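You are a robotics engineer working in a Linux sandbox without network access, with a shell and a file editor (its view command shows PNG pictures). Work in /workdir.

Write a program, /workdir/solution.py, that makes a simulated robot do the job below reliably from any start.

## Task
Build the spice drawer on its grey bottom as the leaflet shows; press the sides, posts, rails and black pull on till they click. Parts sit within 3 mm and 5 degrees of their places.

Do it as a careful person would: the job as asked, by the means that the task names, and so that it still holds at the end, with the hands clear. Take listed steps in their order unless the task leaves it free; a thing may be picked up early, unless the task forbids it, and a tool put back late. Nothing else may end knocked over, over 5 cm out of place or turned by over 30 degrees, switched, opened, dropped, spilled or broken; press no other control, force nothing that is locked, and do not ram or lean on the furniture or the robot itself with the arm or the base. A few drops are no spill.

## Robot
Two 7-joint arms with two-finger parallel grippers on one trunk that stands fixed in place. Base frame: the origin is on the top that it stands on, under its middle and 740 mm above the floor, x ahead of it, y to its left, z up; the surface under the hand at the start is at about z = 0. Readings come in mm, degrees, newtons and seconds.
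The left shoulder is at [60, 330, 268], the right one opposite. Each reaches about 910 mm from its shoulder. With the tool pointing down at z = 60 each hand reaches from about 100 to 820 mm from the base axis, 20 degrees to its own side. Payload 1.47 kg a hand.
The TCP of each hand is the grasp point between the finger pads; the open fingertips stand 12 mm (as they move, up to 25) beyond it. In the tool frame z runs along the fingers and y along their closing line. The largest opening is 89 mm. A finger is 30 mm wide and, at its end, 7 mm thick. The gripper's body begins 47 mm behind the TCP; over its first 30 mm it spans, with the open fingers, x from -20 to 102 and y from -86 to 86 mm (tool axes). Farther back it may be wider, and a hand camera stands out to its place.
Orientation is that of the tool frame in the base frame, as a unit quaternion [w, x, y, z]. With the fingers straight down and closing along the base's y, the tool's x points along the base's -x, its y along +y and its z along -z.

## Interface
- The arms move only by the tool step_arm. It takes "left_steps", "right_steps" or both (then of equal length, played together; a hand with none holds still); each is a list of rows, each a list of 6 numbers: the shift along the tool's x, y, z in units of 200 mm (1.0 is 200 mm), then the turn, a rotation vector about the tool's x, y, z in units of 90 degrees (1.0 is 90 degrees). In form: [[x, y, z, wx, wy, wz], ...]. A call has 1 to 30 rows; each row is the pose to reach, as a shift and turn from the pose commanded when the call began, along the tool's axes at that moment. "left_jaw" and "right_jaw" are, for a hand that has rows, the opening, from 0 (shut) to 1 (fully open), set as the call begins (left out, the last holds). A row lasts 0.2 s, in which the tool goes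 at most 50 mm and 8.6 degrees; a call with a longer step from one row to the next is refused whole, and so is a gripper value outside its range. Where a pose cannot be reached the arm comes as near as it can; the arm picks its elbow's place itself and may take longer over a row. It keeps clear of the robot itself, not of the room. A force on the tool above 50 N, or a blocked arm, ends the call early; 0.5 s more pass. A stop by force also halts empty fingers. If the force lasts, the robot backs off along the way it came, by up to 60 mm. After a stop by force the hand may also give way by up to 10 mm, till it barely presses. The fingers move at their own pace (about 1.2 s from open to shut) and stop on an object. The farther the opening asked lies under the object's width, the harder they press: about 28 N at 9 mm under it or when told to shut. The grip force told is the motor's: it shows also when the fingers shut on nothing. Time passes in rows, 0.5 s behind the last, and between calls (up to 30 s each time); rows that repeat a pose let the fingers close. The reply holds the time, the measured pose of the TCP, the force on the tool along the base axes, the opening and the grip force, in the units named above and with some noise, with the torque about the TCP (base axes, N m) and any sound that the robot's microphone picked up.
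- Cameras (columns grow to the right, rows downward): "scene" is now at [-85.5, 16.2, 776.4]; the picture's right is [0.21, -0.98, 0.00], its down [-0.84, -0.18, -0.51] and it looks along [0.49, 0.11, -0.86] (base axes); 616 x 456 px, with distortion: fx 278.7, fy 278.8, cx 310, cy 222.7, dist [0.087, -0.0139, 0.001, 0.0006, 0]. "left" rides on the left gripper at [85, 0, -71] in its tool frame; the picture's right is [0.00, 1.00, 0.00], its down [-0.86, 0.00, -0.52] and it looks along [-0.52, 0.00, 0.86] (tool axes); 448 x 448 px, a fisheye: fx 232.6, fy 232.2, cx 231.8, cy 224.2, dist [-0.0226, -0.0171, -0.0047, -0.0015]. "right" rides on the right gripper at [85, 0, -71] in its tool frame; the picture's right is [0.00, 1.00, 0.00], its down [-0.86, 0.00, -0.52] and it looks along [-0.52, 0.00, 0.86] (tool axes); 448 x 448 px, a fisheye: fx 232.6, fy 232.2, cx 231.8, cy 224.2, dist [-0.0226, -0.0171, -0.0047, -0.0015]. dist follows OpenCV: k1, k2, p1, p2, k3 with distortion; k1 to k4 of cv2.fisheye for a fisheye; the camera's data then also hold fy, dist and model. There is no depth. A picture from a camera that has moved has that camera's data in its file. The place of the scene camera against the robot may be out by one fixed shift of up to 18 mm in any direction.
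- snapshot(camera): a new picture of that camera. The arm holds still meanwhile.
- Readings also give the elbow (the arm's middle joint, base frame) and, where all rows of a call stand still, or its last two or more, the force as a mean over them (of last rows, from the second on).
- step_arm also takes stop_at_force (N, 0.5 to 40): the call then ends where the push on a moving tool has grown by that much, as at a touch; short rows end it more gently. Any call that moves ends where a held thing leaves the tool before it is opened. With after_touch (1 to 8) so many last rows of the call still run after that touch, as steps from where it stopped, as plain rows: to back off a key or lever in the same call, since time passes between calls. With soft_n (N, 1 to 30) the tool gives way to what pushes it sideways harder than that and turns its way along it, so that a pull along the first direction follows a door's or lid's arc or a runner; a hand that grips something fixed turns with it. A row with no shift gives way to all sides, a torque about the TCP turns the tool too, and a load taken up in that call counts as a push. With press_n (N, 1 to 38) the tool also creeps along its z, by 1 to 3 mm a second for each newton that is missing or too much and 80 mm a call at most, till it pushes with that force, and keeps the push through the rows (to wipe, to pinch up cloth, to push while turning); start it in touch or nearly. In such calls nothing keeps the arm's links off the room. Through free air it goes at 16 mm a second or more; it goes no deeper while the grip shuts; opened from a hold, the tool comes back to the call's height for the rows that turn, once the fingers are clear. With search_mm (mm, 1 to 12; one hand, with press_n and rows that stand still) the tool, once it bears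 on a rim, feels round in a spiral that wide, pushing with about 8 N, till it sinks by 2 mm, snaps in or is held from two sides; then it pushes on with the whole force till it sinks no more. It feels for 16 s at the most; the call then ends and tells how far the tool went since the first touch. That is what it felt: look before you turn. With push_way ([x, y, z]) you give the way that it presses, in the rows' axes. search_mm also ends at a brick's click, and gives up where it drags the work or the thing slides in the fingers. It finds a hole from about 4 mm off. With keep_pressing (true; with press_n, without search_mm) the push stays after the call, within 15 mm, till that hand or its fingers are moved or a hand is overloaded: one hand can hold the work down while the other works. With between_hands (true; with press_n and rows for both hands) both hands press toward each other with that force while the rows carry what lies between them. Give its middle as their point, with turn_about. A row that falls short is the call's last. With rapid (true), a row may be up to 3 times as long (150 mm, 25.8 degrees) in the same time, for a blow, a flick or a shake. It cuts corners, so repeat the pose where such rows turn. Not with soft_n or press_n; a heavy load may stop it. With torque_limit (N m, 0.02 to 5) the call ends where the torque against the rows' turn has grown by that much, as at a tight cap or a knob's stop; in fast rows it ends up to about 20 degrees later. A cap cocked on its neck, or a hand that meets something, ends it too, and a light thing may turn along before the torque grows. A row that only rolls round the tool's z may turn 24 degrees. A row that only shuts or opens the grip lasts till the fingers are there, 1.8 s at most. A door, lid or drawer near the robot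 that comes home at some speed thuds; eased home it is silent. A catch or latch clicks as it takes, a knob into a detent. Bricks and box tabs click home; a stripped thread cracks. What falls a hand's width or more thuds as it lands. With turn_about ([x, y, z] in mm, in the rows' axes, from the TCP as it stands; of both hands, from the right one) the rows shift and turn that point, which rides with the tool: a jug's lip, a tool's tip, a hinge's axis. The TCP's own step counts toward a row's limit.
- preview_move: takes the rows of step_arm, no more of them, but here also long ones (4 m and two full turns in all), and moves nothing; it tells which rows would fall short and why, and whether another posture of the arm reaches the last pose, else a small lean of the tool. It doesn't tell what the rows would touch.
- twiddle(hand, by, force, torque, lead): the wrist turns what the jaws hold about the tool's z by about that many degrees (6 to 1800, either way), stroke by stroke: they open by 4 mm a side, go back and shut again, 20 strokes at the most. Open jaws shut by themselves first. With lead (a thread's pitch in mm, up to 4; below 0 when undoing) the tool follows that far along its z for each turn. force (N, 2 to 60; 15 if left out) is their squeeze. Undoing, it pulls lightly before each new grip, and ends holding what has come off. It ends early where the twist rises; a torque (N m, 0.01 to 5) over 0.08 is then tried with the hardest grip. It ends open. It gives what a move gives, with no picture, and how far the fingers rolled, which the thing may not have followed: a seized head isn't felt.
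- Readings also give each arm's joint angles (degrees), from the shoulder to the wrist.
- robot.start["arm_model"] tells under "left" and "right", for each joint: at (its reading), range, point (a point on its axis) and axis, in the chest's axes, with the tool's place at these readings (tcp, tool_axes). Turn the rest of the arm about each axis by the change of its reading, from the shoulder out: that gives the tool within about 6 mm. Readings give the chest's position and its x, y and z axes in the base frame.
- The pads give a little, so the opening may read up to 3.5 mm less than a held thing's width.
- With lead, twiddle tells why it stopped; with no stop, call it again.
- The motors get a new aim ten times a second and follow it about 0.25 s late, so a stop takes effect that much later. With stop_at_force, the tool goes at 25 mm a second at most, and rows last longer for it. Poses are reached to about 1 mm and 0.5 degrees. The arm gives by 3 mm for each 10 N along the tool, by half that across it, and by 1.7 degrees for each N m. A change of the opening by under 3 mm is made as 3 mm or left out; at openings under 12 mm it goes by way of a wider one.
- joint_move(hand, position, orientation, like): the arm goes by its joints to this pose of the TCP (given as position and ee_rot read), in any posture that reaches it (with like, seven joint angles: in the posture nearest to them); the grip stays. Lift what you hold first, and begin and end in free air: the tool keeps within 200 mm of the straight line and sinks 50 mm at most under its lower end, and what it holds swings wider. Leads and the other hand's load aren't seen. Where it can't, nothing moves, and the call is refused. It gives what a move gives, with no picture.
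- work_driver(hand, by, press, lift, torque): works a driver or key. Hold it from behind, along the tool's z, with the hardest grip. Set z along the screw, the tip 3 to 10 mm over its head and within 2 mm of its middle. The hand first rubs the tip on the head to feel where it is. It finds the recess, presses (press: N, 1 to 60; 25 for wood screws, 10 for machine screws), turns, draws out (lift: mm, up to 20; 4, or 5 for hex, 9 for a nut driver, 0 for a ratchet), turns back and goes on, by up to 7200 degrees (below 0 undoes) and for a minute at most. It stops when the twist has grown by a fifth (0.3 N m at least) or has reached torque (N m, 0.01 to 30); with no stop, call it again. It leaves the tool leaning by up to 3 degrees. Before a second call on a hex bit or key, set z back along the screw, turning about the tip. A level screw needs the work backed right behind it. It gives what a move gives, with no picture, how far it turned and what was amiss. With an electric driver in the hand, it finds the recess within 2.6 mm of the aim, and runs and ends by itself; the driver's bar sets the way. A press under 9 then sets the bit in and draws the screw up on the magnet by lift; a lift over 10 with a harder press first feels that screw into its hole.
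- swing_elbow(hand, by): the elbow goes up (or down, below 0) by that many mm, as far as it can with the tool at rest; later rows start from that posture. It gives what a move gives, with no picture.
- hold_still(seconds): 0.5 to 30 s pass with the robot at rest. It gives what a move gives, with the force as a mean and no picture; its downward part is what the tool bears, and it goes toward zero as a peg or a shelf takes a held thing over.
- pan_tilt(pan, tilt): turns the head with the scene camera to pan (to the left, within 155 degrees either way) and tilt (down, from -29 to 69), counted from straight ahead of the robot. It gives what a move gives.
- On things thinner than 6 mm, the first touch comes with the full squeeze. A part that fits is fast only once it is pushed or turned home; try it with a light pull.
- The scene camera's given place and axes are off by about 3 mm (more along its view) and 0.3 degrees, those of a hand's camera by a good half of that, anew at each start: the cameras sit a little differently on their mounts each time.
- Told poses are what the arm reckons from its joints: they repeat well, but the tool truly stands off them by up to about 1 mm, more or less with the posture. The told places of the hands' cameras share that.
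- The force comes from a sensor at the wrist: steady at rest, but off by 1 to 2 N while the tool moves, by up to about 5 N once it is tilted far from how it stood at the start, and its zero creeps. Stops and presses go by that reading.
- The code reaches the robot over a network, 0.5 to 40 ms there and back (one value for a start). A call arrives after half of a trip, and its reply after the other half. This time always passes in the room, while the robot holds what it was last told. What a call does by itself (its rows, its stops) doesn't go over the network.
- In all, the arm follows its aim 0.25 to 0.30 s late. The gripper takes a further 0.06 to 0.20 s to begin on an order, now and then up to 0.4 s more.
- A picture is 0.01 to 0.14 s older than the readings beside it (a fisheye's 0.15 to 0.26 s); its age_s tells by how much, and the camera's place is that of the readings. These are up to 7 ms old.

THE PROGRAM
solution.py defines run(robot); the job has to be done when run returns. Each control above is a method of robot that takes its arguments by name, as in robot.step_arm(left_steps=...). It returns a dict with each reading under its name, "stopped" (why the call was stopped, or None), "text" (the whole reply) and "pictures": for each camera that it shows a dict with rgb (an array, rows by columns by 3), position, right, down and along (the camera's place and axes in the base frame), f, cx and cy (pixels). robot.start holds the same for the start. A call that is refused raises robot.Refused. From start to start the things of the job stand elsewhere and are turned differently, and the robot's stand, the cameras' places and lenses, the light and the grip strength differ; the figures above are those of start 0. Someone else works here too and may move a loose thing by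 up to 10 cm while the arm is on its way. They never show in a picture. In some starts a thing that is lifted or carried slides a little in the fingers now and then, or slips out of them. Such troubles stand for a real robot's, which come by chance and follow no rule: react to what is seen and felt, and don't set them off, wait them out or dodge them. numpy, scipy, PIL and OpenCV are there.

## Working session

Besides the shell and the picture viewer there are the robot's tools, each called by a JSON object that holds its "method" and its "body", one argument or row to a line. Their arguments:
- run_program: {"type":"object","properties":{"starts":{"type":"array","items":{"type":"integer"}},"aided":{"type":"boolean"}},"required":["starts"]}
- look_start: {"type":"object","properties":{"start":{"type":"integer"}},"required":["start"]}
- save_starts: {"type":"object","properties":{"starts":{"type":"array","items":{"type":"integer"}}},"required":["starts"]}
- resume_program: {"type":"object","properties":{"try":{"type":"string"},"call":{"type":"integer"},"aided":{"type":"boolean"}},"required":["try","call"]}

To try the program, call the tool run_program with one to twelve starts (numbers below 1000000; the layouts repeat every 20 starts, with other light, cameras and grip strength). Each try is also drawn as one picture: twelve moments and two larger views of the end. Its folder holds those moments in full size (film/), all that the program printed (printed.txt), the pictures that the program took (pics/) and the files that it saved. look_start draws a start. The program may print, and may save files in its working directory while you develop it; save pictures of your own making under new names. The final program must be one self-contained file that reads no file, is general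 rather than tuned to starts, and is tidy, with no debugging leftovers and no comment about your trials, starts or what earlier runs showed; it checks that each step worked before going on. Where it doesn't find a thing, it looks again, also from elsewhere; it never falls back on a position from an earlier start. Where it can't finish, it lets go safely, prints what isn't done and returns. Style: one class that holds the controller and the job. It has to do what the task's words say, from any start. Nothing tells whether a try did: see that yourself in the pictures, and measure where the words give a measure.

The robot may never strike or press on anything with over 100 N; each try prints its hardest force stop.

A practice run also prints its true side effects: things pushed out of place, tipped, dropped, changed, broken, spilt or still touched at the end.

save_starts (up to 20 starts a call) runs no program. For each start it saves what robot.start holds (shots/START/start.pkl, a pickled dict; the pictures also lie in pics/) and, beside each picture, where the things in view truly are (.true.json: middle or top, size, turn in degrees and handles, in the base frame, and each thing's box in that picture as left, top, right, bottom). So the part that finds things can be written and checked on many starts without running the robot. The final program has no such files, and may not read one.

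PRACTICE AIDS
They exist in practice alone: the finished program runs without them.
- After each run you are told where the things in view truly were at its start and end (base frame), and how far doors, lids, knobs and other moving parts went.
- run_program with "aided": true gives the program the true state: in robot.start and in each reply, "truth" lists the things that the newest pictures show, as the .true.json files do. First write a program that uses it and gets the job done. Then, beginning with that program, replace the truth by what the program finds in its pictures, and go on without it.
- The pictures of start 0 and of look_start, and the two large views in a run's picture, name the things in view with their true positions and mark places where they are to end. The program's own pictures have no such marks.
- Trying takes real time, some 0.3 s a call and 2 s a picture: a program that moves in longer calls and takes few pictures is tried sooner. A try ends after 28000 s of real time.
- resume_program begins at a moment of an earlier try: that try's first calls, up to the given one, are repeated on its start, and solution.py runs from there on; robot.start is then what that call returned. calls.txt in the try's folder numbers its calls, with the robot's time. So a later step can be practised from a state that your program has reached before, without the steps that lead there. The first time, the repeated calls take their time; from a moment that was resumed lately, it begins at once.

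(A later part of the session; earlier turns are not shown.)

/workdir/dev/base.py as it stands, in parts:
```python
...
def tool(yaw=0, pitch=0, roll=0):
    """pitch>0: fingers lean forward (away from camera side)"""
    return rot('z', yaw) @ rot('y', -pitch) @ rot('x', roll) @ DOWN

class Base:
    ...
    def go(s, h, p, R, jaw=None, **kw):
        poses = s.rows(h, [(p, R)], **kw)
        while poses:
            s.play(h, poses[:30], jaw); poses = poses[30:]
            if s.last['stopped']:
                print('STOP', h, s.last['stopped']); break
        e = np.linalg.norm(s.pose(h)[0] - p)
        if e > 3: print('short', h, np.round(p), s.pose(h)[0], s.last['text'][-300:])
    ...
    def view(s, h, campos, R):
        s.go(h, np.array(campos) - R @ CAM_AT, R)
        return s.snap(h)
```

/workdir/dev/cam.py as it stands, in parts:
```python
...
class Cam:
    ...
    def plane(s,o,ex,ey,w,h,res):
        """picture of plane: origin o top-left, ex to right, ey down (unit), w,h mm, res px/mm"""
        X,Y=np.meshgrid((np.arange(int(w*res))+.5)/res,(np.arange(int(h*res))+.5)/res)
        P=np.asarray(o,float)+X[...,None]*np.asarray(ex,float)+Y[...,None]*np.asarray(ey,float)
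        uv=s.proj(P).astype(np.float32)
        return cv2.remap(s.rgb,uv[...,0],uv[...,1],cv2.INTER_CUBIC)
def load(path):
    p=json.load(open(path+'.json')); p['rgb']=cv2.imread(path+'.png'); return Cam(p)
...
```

View /workdir/v/a.png

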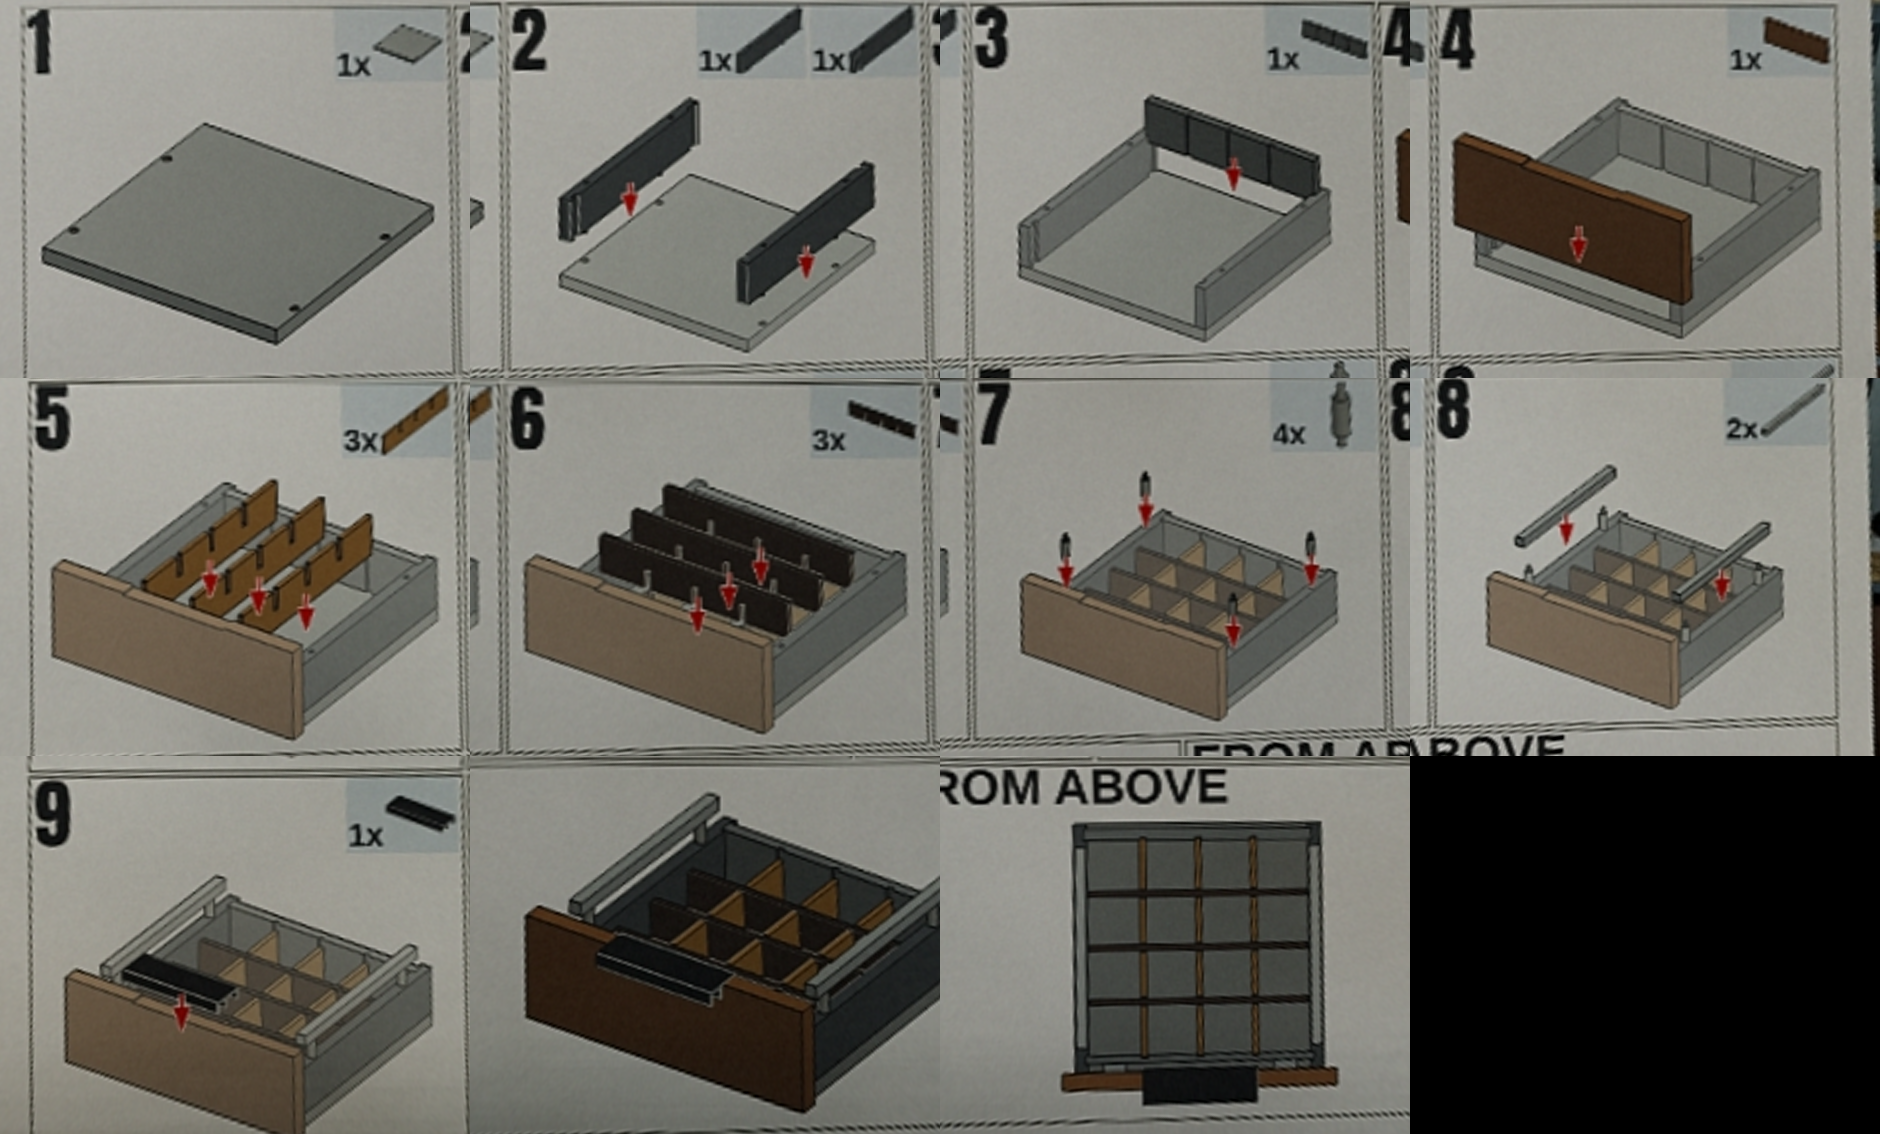

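```bash
cd /workdir/dev; python3 -c "
from cam import *
import glob
fs=sorted(glob.glob('../runs/004_start0/pics/*left.png'))[12:]
print(fs)
ims=[cv2.imread(f)[::-1,::-1][70:] for f in fs]
cv2.imwrite('../v/a.png',np.vstack([np.hstack([ims[j*3+i] for j in [4,3,2,1]]) for i in [2,1,0]]))
fs=sorted(glob.glob('../runs/004_start0/pics/*right.png'))[1:]
print(fs)
ims=[cv2.imread(f)[::-1,::-1][70:] for f in fs]
cv2.imwrite('../v/b.png',np.vstack([np.hstack([ims[j*3+i] for j in [4,3,1,0]]) for i in [2,1,0]]))
"
```

```text
['../runs/004_start0/pics/031_left.png', '../runs/004_start0/pics/033_left.png', '../runs/004_start0/pics/035_left.png', '../runs/004_start0/pics/038_left.png', '../runs/004_start0/pics/040_left.png', '../runs/004_start0/pics/042_left.png', '../runs/004_start0/pics/045_left.png', '../runs/004_start0/pics/047_left.png', '../runs/004_start0/pics/049_left.png', '../runs/004_start0/pics/051_left.png', '../runs/004_start0/pics/054_left.png', '../runs/004_start0/pics/056_left.png', '../runs/004_start0/pics/058_left.png', '../runs/004_start0/pics/061_left.png', '../runs/004_start0/pics/063_left.png']
['../runs/004_start0/pics/068_right.png', '../runs/004_start0/pics/070_right.png', '../runs/004_start0/pics/073_right.png', '../runs/004_start0/pics/075_right.png', '../runs/004_start0/pics/077_right.png', '../runs/004_start0/pics/080_right.png', '../runs/004_start0/pics/082_right.png', '../runs/004_start0/pics/084_right.png', '../runs/004_start0/pics/087_right.png', '../runs/004_start0/pics/089_right.png', '../runs/004_start0/pics/091_right.png', '../runs/004_start0/pics/094_right.png', '../runs/004_start0/pics/096_right.png', '../runs/004_start0/pics/098_right.png', '../runs/004_start0/pics/101_right.png']
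```

View /workdir/v/a.png

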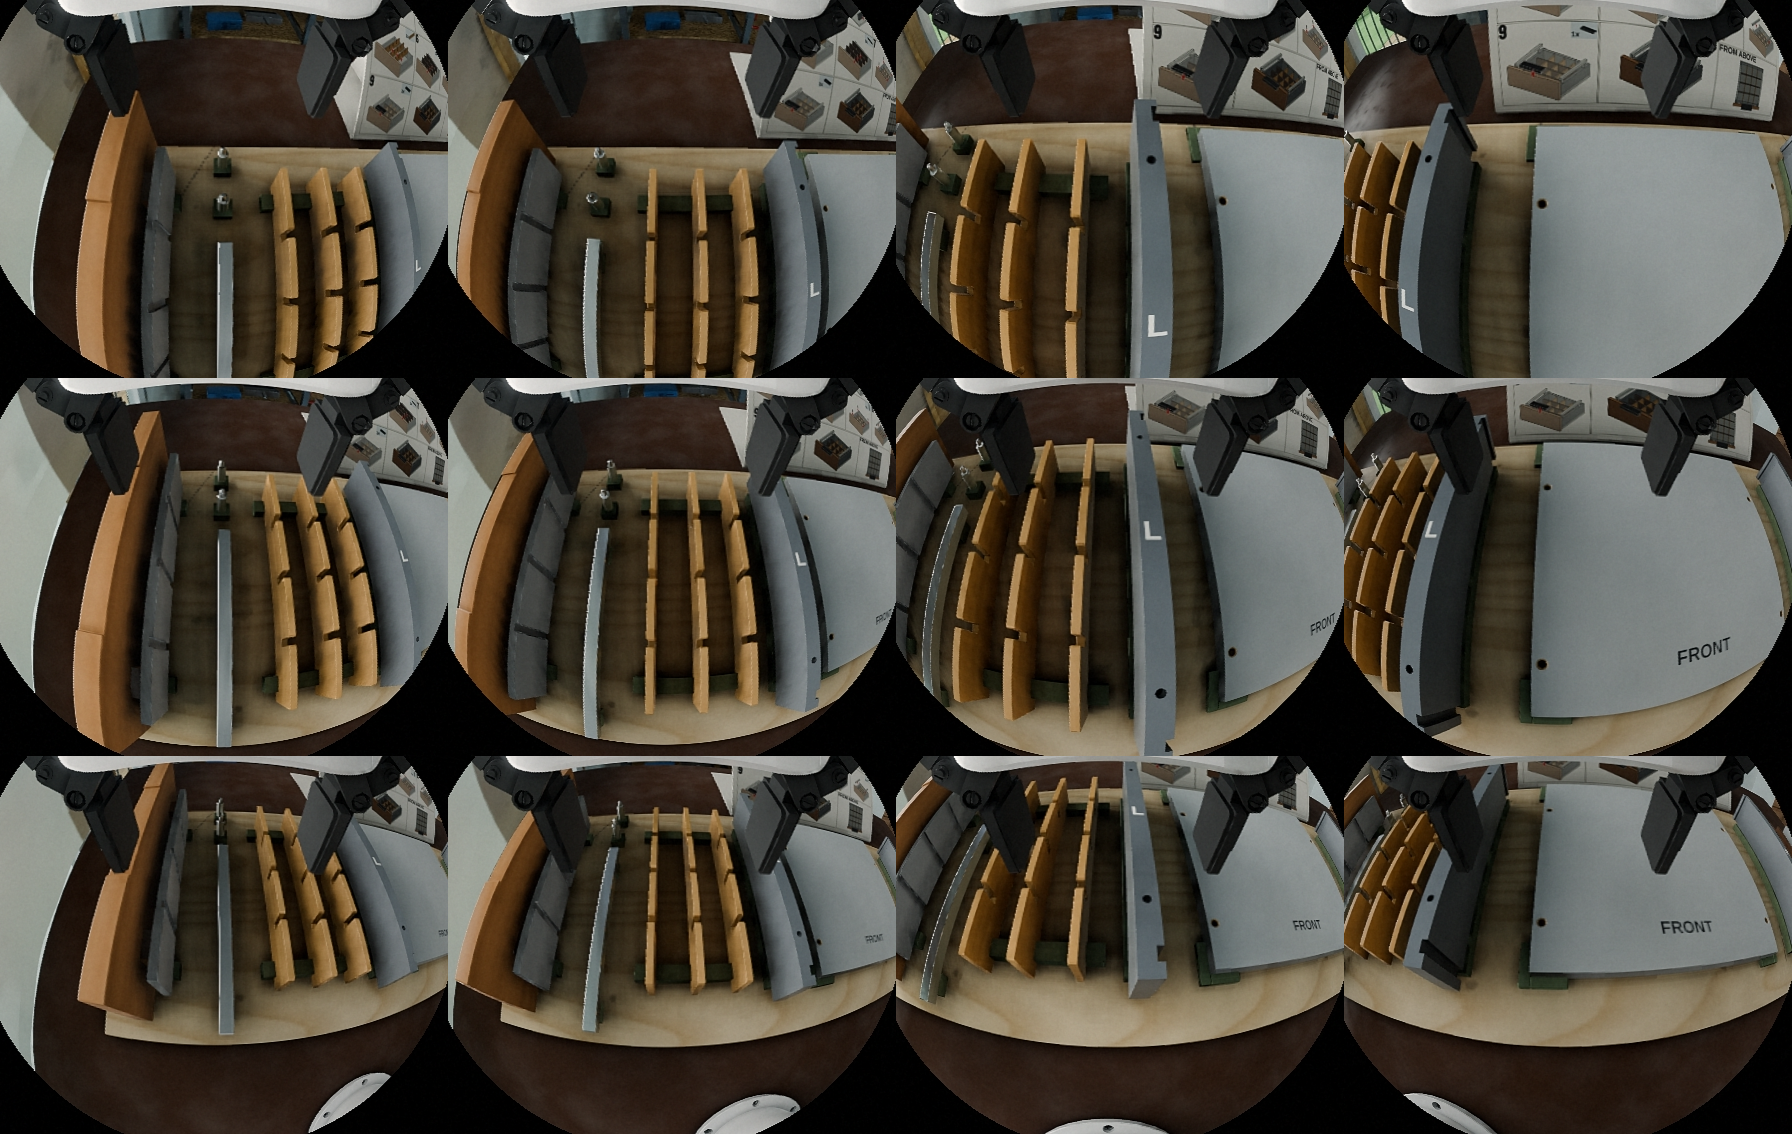

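View /workdir/v/b.png

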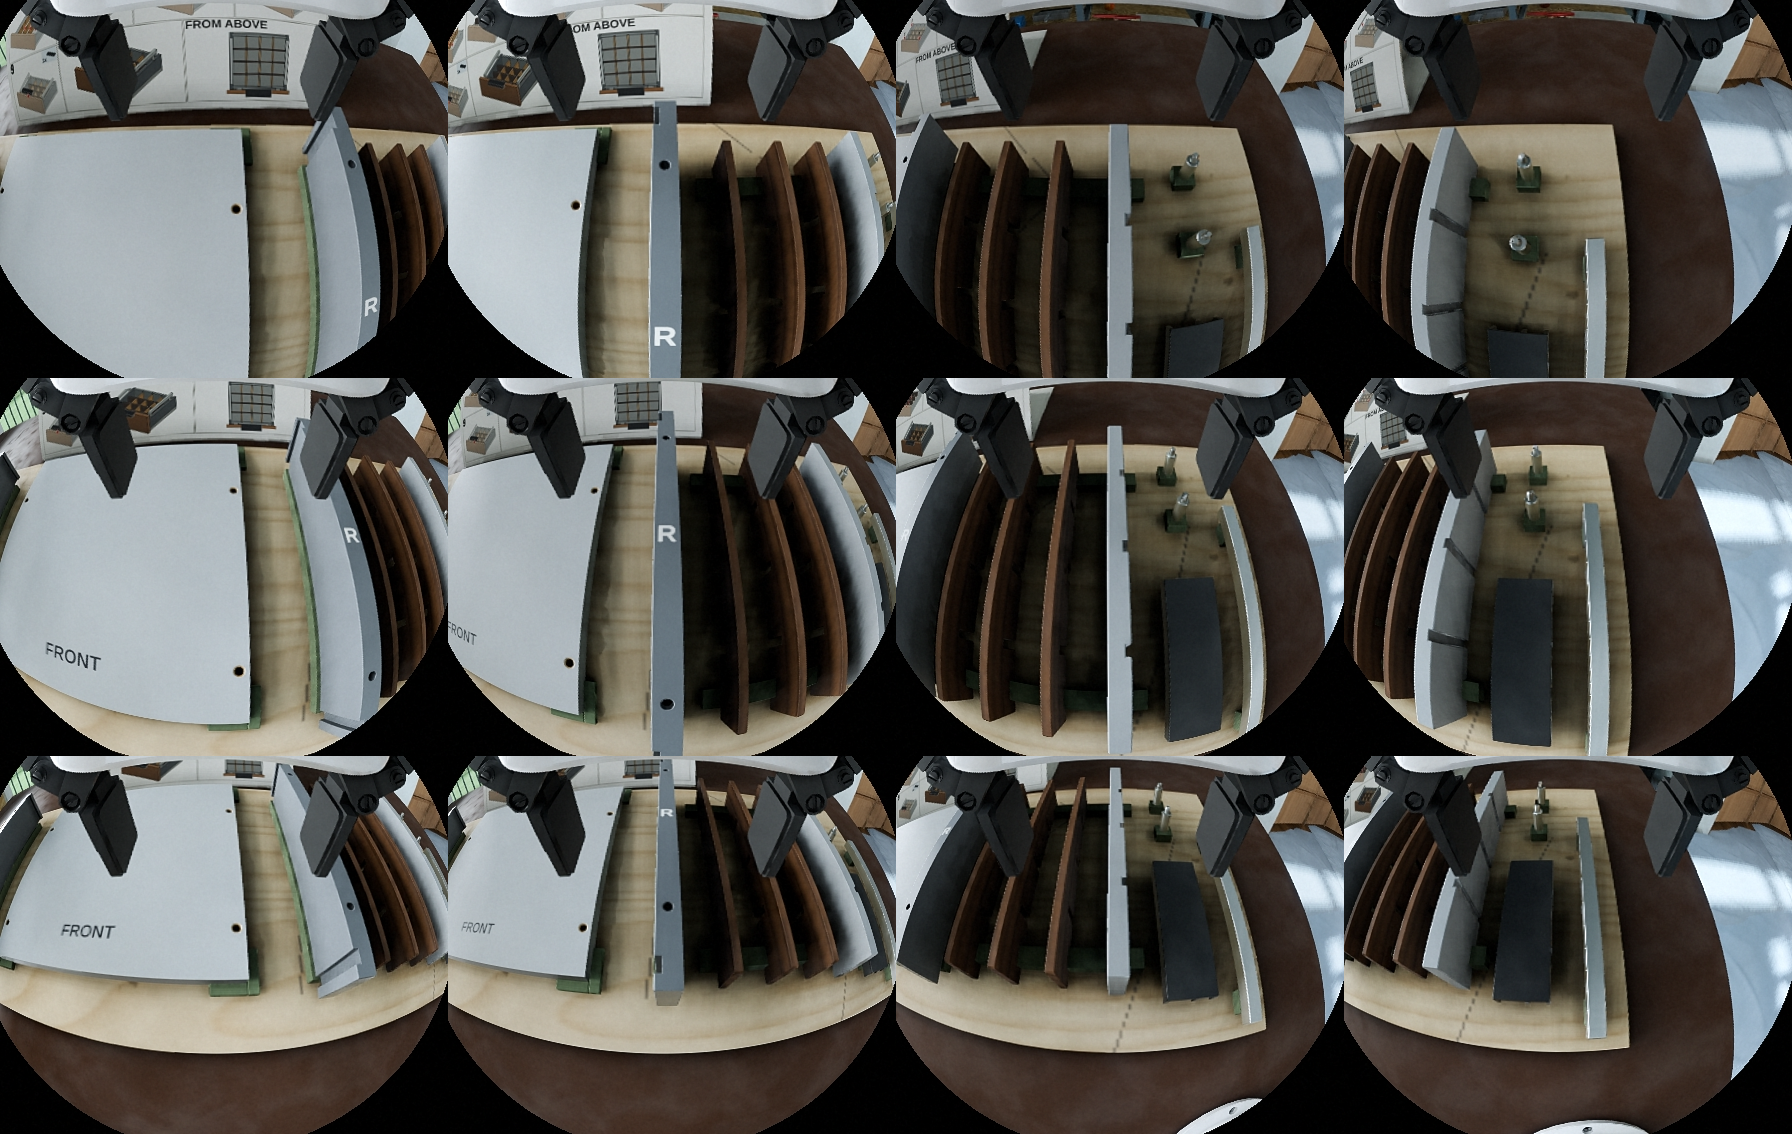

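```bash
cd /workdir/dev; cat >> cam.py <<'EOF'
def grid(im,u0,du,v0,dv,res,step=10,gain=1.0):
    """label ticks: pixel col c -> u0+du*c/res ; row r -> v0+dv*r/res"""
    im=np.clip(255*(im/255.)**(1/gain),0,255).astype(np.uint8) if gain!=1 else im.copy()
    H,W=im.shape[:2]; ov=im.copy()
    for k in range(-200,200):
        u=k*step; c=int(round((u-u0)*du*res-.5))
        if 0<=c<W:
            cv2.line(ov,(c,0),(c,H),(0,255,255),1); 
        r=int(round((u-v0)*dv*res-.5))
        if 0<=r<H: cv2.line(ov,(0,r),(W,r),(0,255,255),1)
    im=cv2.addWeighted(im,.82,ov,.18,0)
    for k in range(-200,200):
        u=k*step; c=int(round((u-u0)*du*res-.5)); r=int(round((u-v0)*dv*res-.5))
        if 0<=c<W: cv2.putText(im,str(u),(c-12,10),0,.36,(0,255,255),1,cv2.LINE_AA)
        if 0<=r<H: cv2.putText(im,str(u),(0,r+4),0,.36,(0,255,255),1,cv2.LINE_AA)
    return im
def top(c,x,y,z,hx,hy,res,step=10,gain=1):
    return grid(c.plane([x+hx,y+hy,z],[0,-1,0],[-1,0,0],2*hy,2*hx,res),y+hy,-1,x+hx,-1,res,step,gain)
def sidey(c,x,y,z,hx,hz,res,step=10,gain=1):
    return grid(c.plane([x-hx,y,z+hz],[1,0,0],[0,0,-1],2*hx,2*hz,res),x-hx,1,z+hz,-1,res,step,gain)
def sidex(c,x,y,z,hy,hz,res,step=10,gain=1):
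    return grid(c.plane([x,y+hy,z+hz],[0,-1,0],[0,0,-1],2*hy,2*hz,res),y+hy,-1,z+hz,-1,res,step,gain)
def sheet(ims,n,name='a'):
    H=max(i.shape[0] for i in ims); W=max(i.shape[1] for i in ims)
    ims=[np.pad(i,((0,H-i.shape[0]+2),(0,W-i.shape[1]+2),(0,0))) for i in ims]
    while len(ims)%n: ims.append(ims[0]*0)
    cv2.imwrite(f'/workdir/v/{name}.png',np.vstack([np.hstack(ims[i:i+n]) for i in range(0,len(ims),n)]))
def run(n):
    import glob
    d=glob.glob(f'/workdir/runs/{n:03d}_*')[0]
    return {f.split('/')[-1][:-4]:load(f[:-4]) for f in sorted(glob.glob(d+'/pics/*.png'))}
def near(C,p,kind=''):
    return min((c for k,c in C.items() if kind in k),key=lambda c:np.linalg.norm(c.pos-p))
def blob(c,P,rad=5):
    """centre of dark hole near the projection of P"""
    im=c.plane([P[0]+rad*2,P[1]+rad*2,P[2]],[0,-1,0],[-1,0,0],4*rad,4*rad,8).astype(float).mean(2)
    bg=np.median(im); m=(im<(bg+im.min())/2).astype(np.uint8)
    n,l,st,ce=cv2.connectedComponentsWithStats(m)
    i=1+np.argmin(np.linalg.norm(ce[1:]-rad*16,axis=1))
    Q=np.array([P[0]+rad*2-(ce[i][1]+.5)/8,P[1]+rad*2-(ce[i][0]+.5)/8,P[2]])
    return Q,2*np.sqrt(st[i,4]/np.pi)/8
EOF
python3 -c "
from cam import *
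C=run(4)
ims=[]
for p,q in [([380,230,190],[460,240]),([200,230,190],[250,240]),([380,10,190],[460,0]),([200,10,190],[250,0])]:
    ims.append(top(near(C,p),q[0],q[1],27,45,30,7))
for p,q in [([380,330,190],[455,310]),([200,330,190],[255,310]),([380,-70,190],[455,-70]),([200,-70,190],[255,-70])]:
    ims.append(top(near(C,p),q[0],q[1],83,45,30,7))
sheet(ims,4)
"
```

```text
(no output)
```

View /workdir/v/a.png

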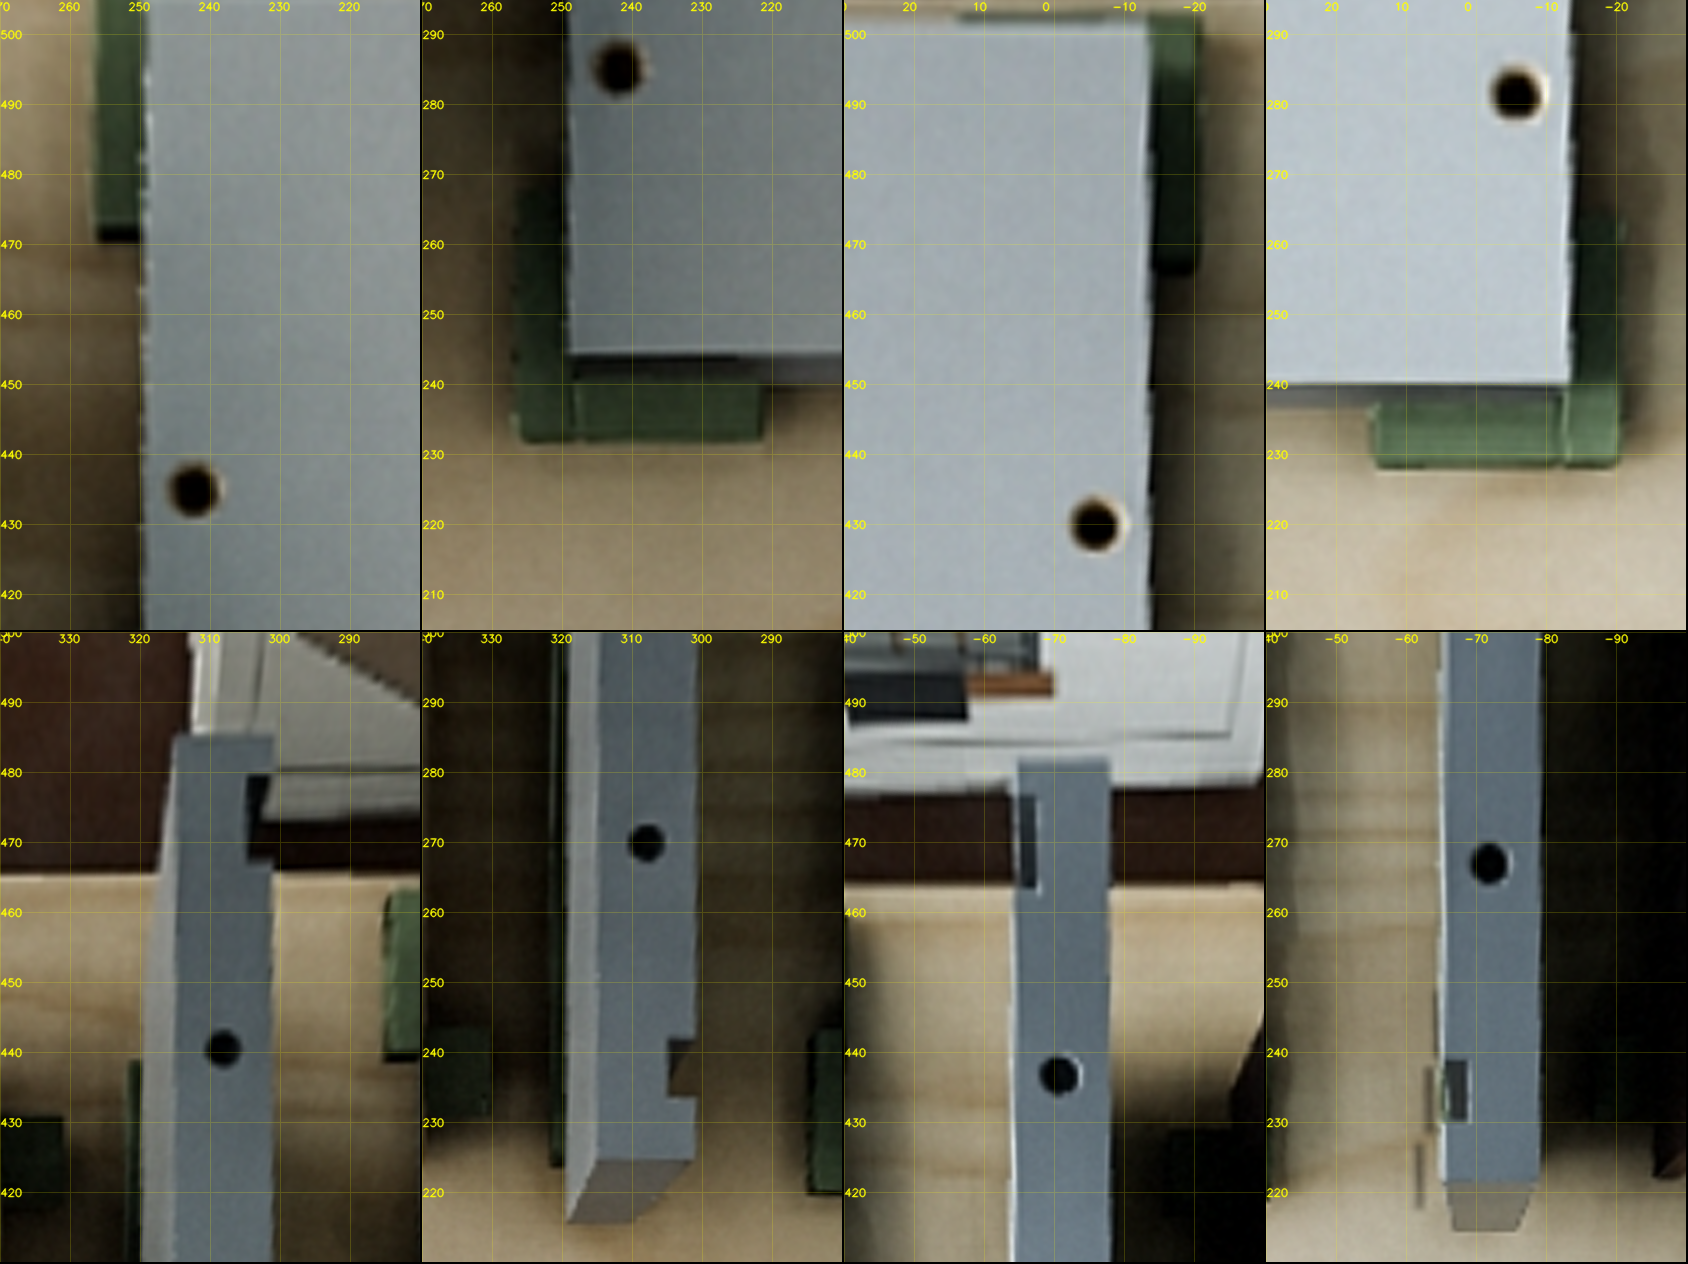

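```bash
cd /workdir/dev; python3 -c "
from cam import *
C=run(4)
ims=[]
for p,q,z in [([380,490,235],[460,545],75),([200,490,235],[250,545],75),([380,490,235],[440,555],122),([200,490,235],[260,555],122)]:
    ims.append(top(near(C,p),q[0],q[1],z,55,30,6,gain=1.4))
for p,q,z in [([380,-230,190],[440,-232],71),([200,-230,190],[275,-232],71),([290,-310,190],[290,-290],40),([380,420,235],[430,432],60)]:
    ims.append(top(near(C,p),q[0],q[1],z,55,30,6,gain=1.4))
sheet(ims,4)
"
cd ..; cat > dev/e3.py <<'EOF'
def run(robot):
    b = Base(robot)
    b.go('left', [350, 500, 280], tool(), jaw=1)
    # front: from above its ends, from its ends
    for x in [215, 300, 400, 470]:
        b.view('left', [x, 540, 222], tool())
    b.go('left', [300, 540, 250], tool(0, 0))
    b.view('left', [330, 440, 200], tool(90, 20))
    b.view('left', [260, 440, 200], tool(90, 20))
    b.go('left', [300, 540, 250], tool(0, 0))
    b.go('left', [300, 650, 250], tool(-45, 0))
    b.view('left', [355, 700, 200], tool(-90, 20))
    b.view('left', [250, 700, 200], tool(-90, 20))
    b.go('left', [300, 650, 250], tool(-45, 0))
    b.go('left', [350, 500, 280], tool())
    b.go('right', [300, -290, 200], tool())
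    b.view('right', [185, -290, 135], tool(0, 0))
    b.view('right', [250, -290, 145], tool(0, 0))
    b.view('right', [350, -290, 150], tool(0, 0))
    b.go('right', [350, -380, 200], tool(45))
    b.view('right', [430, -400, 100], tool(90, 35))
    b.view('right', [300, -400, 100], tool(90, 35))
    b.view('right', [230, -400, 100], tool(90, 35))
    b.go('right', [300, -380, 200], tool(45))
    b.view('right', [170, -350, 100], tool(35, 30))
    b.go('right', [300, -380, 250], tool(0))
EOF
cat dev/base.py dev/e3.py > solution.py
```

```text
(no output)
```

View /workdir/v/a.png

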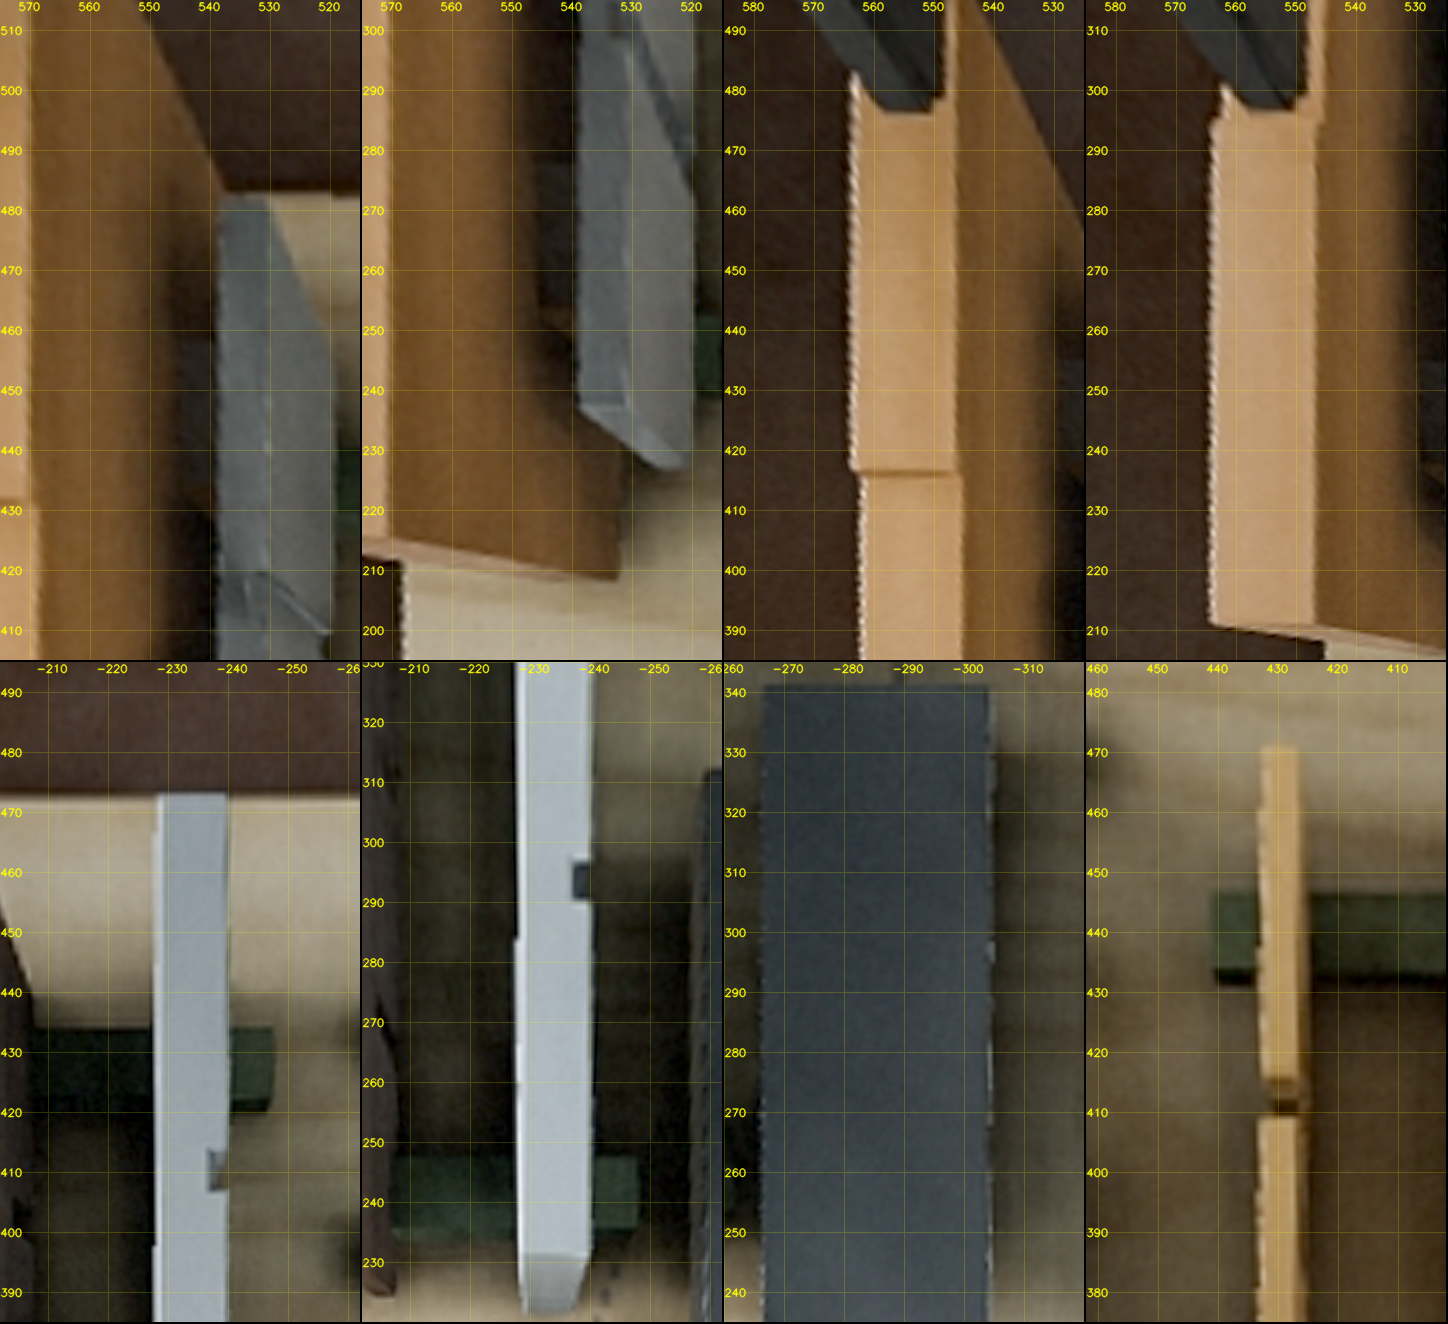

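{"method": "run_program", "body": {
  "starts": [0],
  "aided": true
}}

```text
start 0: the program ran to its end; ended at 40 s after 40 calls; force stops 0; side effects: none; picture: runs/005_start0/film.png
truly, at the start (base frame, mm): drawer back middle [355.0, -232.0, 43.0], turned 0.0 degrees; oak drawer front middle [355.0, 549.0, 71.0], turned 180.0 degrees; oak divider middle [355.0, 352.0, 38.0], turned 0.0 degrees; oak divider middle [355.0, 392.0, 38.0], turned 0.0 degrees; oak divider middle [355.0, 432.0, 38.0], turned 0.0 degrees; walnut divider middle [355.0, -112.0, 38.0], turned 0.0 degrees; walnut divider middle [355.0, -152.0, 38.0], turned 0.0 degrees; walnut divider middle [355.0, -192.0, 38.0], turned 0.0 degrees; left drawer side middle [355.0, 310.0, 50.0], turned -90.0 degrees; right drawer side middle [355.0, -70.0, 50.0], turned -90.0 degrees; rail post middle [445.0, 485.0, 39.0], turned -90.0 degrees; rail post middle [490.0, 485.0, 39.0], turned -90.0 degrees; rail post middle [405.0, -285.0, 39.0], turned -90.0 degrees; rail post middle [460.0, -285.0, 39.0], turned -90.0 degrees; gallery rail middle [305.0, 483.0, 34.0], turned -90.0 degrees; gallery rail middle [305.0, -332.0, 34.0], turned -90.0 degrees
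truly, at the end (base frame, mm): drawer back middle [505.0, -232.0, 43.0], turned 1.0 degrees; oak drawer front middle [355.0, 549.0, 71.0], turned 180.0 degrees; oak divider middle [355.0, 352.0, 38.0], turned 0.0 degrees; oak divider middle [355.0, 392.0, 38.0], turned 0.0 degrees; oak divider middle [355.0, 432.0, 38.0], turned 0.0 degrees; walnut divider middle [355.0, -112.0, 38.0], turned 0.0 degrees; walnut divider middle [355.0, -152.0, 38.0], turned 0.0 degrees; walnut divider middle [355.0, -192.0, 38.0], turned 0.0 degrees; left drawer side middle [355.0, 310.0, 50.0], turned -90.0 degrees; right drawer side middle [355.0, -70.0, 50.0], turned -90.0 degrees; rail post middle [445.0, 485.0, 39.0], turned -90.0 degrees; rail post middle [490.0, 485.0, 39.0], turned -90.0 degrees; rail post middle [405.0, -285.0, 39.0], turned -90.0 degrees; rail post middle [460.0, -285.0, 39.0], turned -90.0 degrees; gallery rail middle [305.0, 483.0, 34.0], turned -90.0 degrees; gallery rail middle [305.0, -332.0, 34.0], turned -90.0 degrees
2.3, 59.6]
short right [ 270. -290.   64.] [ 273.2 -289.6   72.5]  angles: [56.4, -63.1, -63.7, 173.7, -60.0, 64.2, -130.3]
right_elbow: [-39.1, -565.1, 422.0]
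right joints allow a turn about the tool's z of: [360.0, -50.0]
chest position: [-0.1, -0.0, 267.9]
chest axes: [[1.0, 0.0, 0.0002], [0.0, 1.0, -0.0002], [-0.0002, 0.0002, 1.0]]
head pan, tilt: [12.3, 59.6]
short right [ 435. -290.   79.] [ 432.4 -290.6   74.3]  angles: [95.1, -44.4, -88.5, 142.6, -57.6, 57.4, -132.0]
right_elbow: [130.0, -528.0, 478.0]
right joints allow a turn about the tool's z of: [360.0, -50.0]
chest position: [-0.1, -0.0, 267.9]
chest axes: [[1.0, 0.0, 0.0002], [0.0, 1.0, -0.0001], [-0.0002, 0.0001, 1.0]]
head pan, tilt: [12.3, 59.6]
short right [ 350 -380  200] [ 349.6 -378.5  197.2] ht_joint angles: [77.6, -87.8, -55.4, 145.9, -60.2, 107.4, -175.4]
right_elbow: [39.0, -623.9, 309.0]
right joints allow a turn about the tool's z of: [360.0, -10.0]
chest position: [0.0, -0.0, 267.9]
chest axes: [[1.0, -0.0001, 0.0], [0.0001, 1.0, 0.0], [0.0, 0.0, 1.0]]
head pan, tilt: [12.3, 59.6]
short right [ 430. -290.   91.] [ 365.1 -360.3  177.5] e arm can: row 2 (row 2: joint 2, 7 at its end (1 is at the shoulder); short by 5.0 mm and 2.0 degrees)
right joints allow a turn about the tool's z of: [360.0, 0.0]
chest position: [0.0, -0.0, 267.9]
chest axes: [[1.0, 0.0001, 0.0], [-0.0001, 1.0, 0.0], [0.0, 0.0, 1.0]]
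head pan, tilt: [12.3, 59.6]
short right [ 300. -290.   91.] [ 364.8 -359.   177.4]  as the arm can: row 1 (row 1: joint 2, 7 at its end (1 is at the shoulder); short by 17.0 mm and 7.0 degrees)
right joints allow a turn about the tool's z of: [360.0, 0.0]
chest position: [0.0, -0.0, 267.9]
chest axes: [[1.0, 0.0, 0.0], [0.0, 1.0, 0.0], [0.0, 0.0, 1.0]]
head pan, tilt: [12.3, 59.6]
short right [ 230. -290.   91.] [ 363.3 -357.2  176.2]  as the arm can: row 1 (row 1: joint 2, 7 at its end (1 is at the shoulder); short by 23.0 mm and 6.0 degrees)
right joints allow a turn about the tool's z of: [360.0, 0.0]
chest position: [0.0, -0.0, 267.9]
chest axes: [[1.0, 0.0, 0.0], [0.0, 1.0, 0.0], [0.0, 0.0, 1.0]]
head pan, tilt: [12.3, 59.6]
short right [ 259. -287.   81.] [ 279.1 -330.   138. ]  arm can: row 3 (row 3: joint 2, 7 at its end (1 is at the shoulder); short by 11.0 mm and 2.0 degrees)
right joints allow a turn about the tool's z of: [360.0, 0.0]
chest position: [0.0, -0.0, 267.9]
chest axes: [[1.0, -0.0001, 0.0], [0.0001, 1.0, 0.0], [0.0, 0.0, 1.0]]
head pan, tilt: [12.3, 59.6]
```

```bash
cd /workdir/dev; python3 -c "
from cam import *
C=run(5)
L=[c for k,c in C.items() if 'left' in k][1:]
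R=[c for k,c in C.items() if 'right' in k][1:]
print([ (k,c.pos.round()) for k,c in C.items()])
sheet([c.rgb[::-1,::-1][70:] for c in L+R[:3]+R[-1:]],4)
"
```

```text
[('000_left', array([295.,  94., 372.])), ('000_right', array([ 272., -295.,  432.])), ('000_scene', array([-86.,  16., 776.])), ('004_left', array([214., 540., 222.])), ('006_left', array([299., 539., 222.])), ('008_left', array([400., 540., 223.])), ('010_left', array([470., 539., 222.])), ('014_left', array([330., 439., 201.])), ('016_left', array([260., 439., 200.])), ('021_left', array([220., 621., 322.])), ('023_left', array([221., 621., 322.])), ('029_right', array([ 188., -292.,  142.])), ('031_right', array([ 248., -290.,  144.])), ('034_right', array([ 348., -290.,  146.])), ('037_right', array([ 311., -434.,  240.])), ('039_right', array([ 311., -433.,  239.])), ('041_right', array([ 309., -432.,  237.])), ('045_right', array([ 201., -393.,  184.]))]
```

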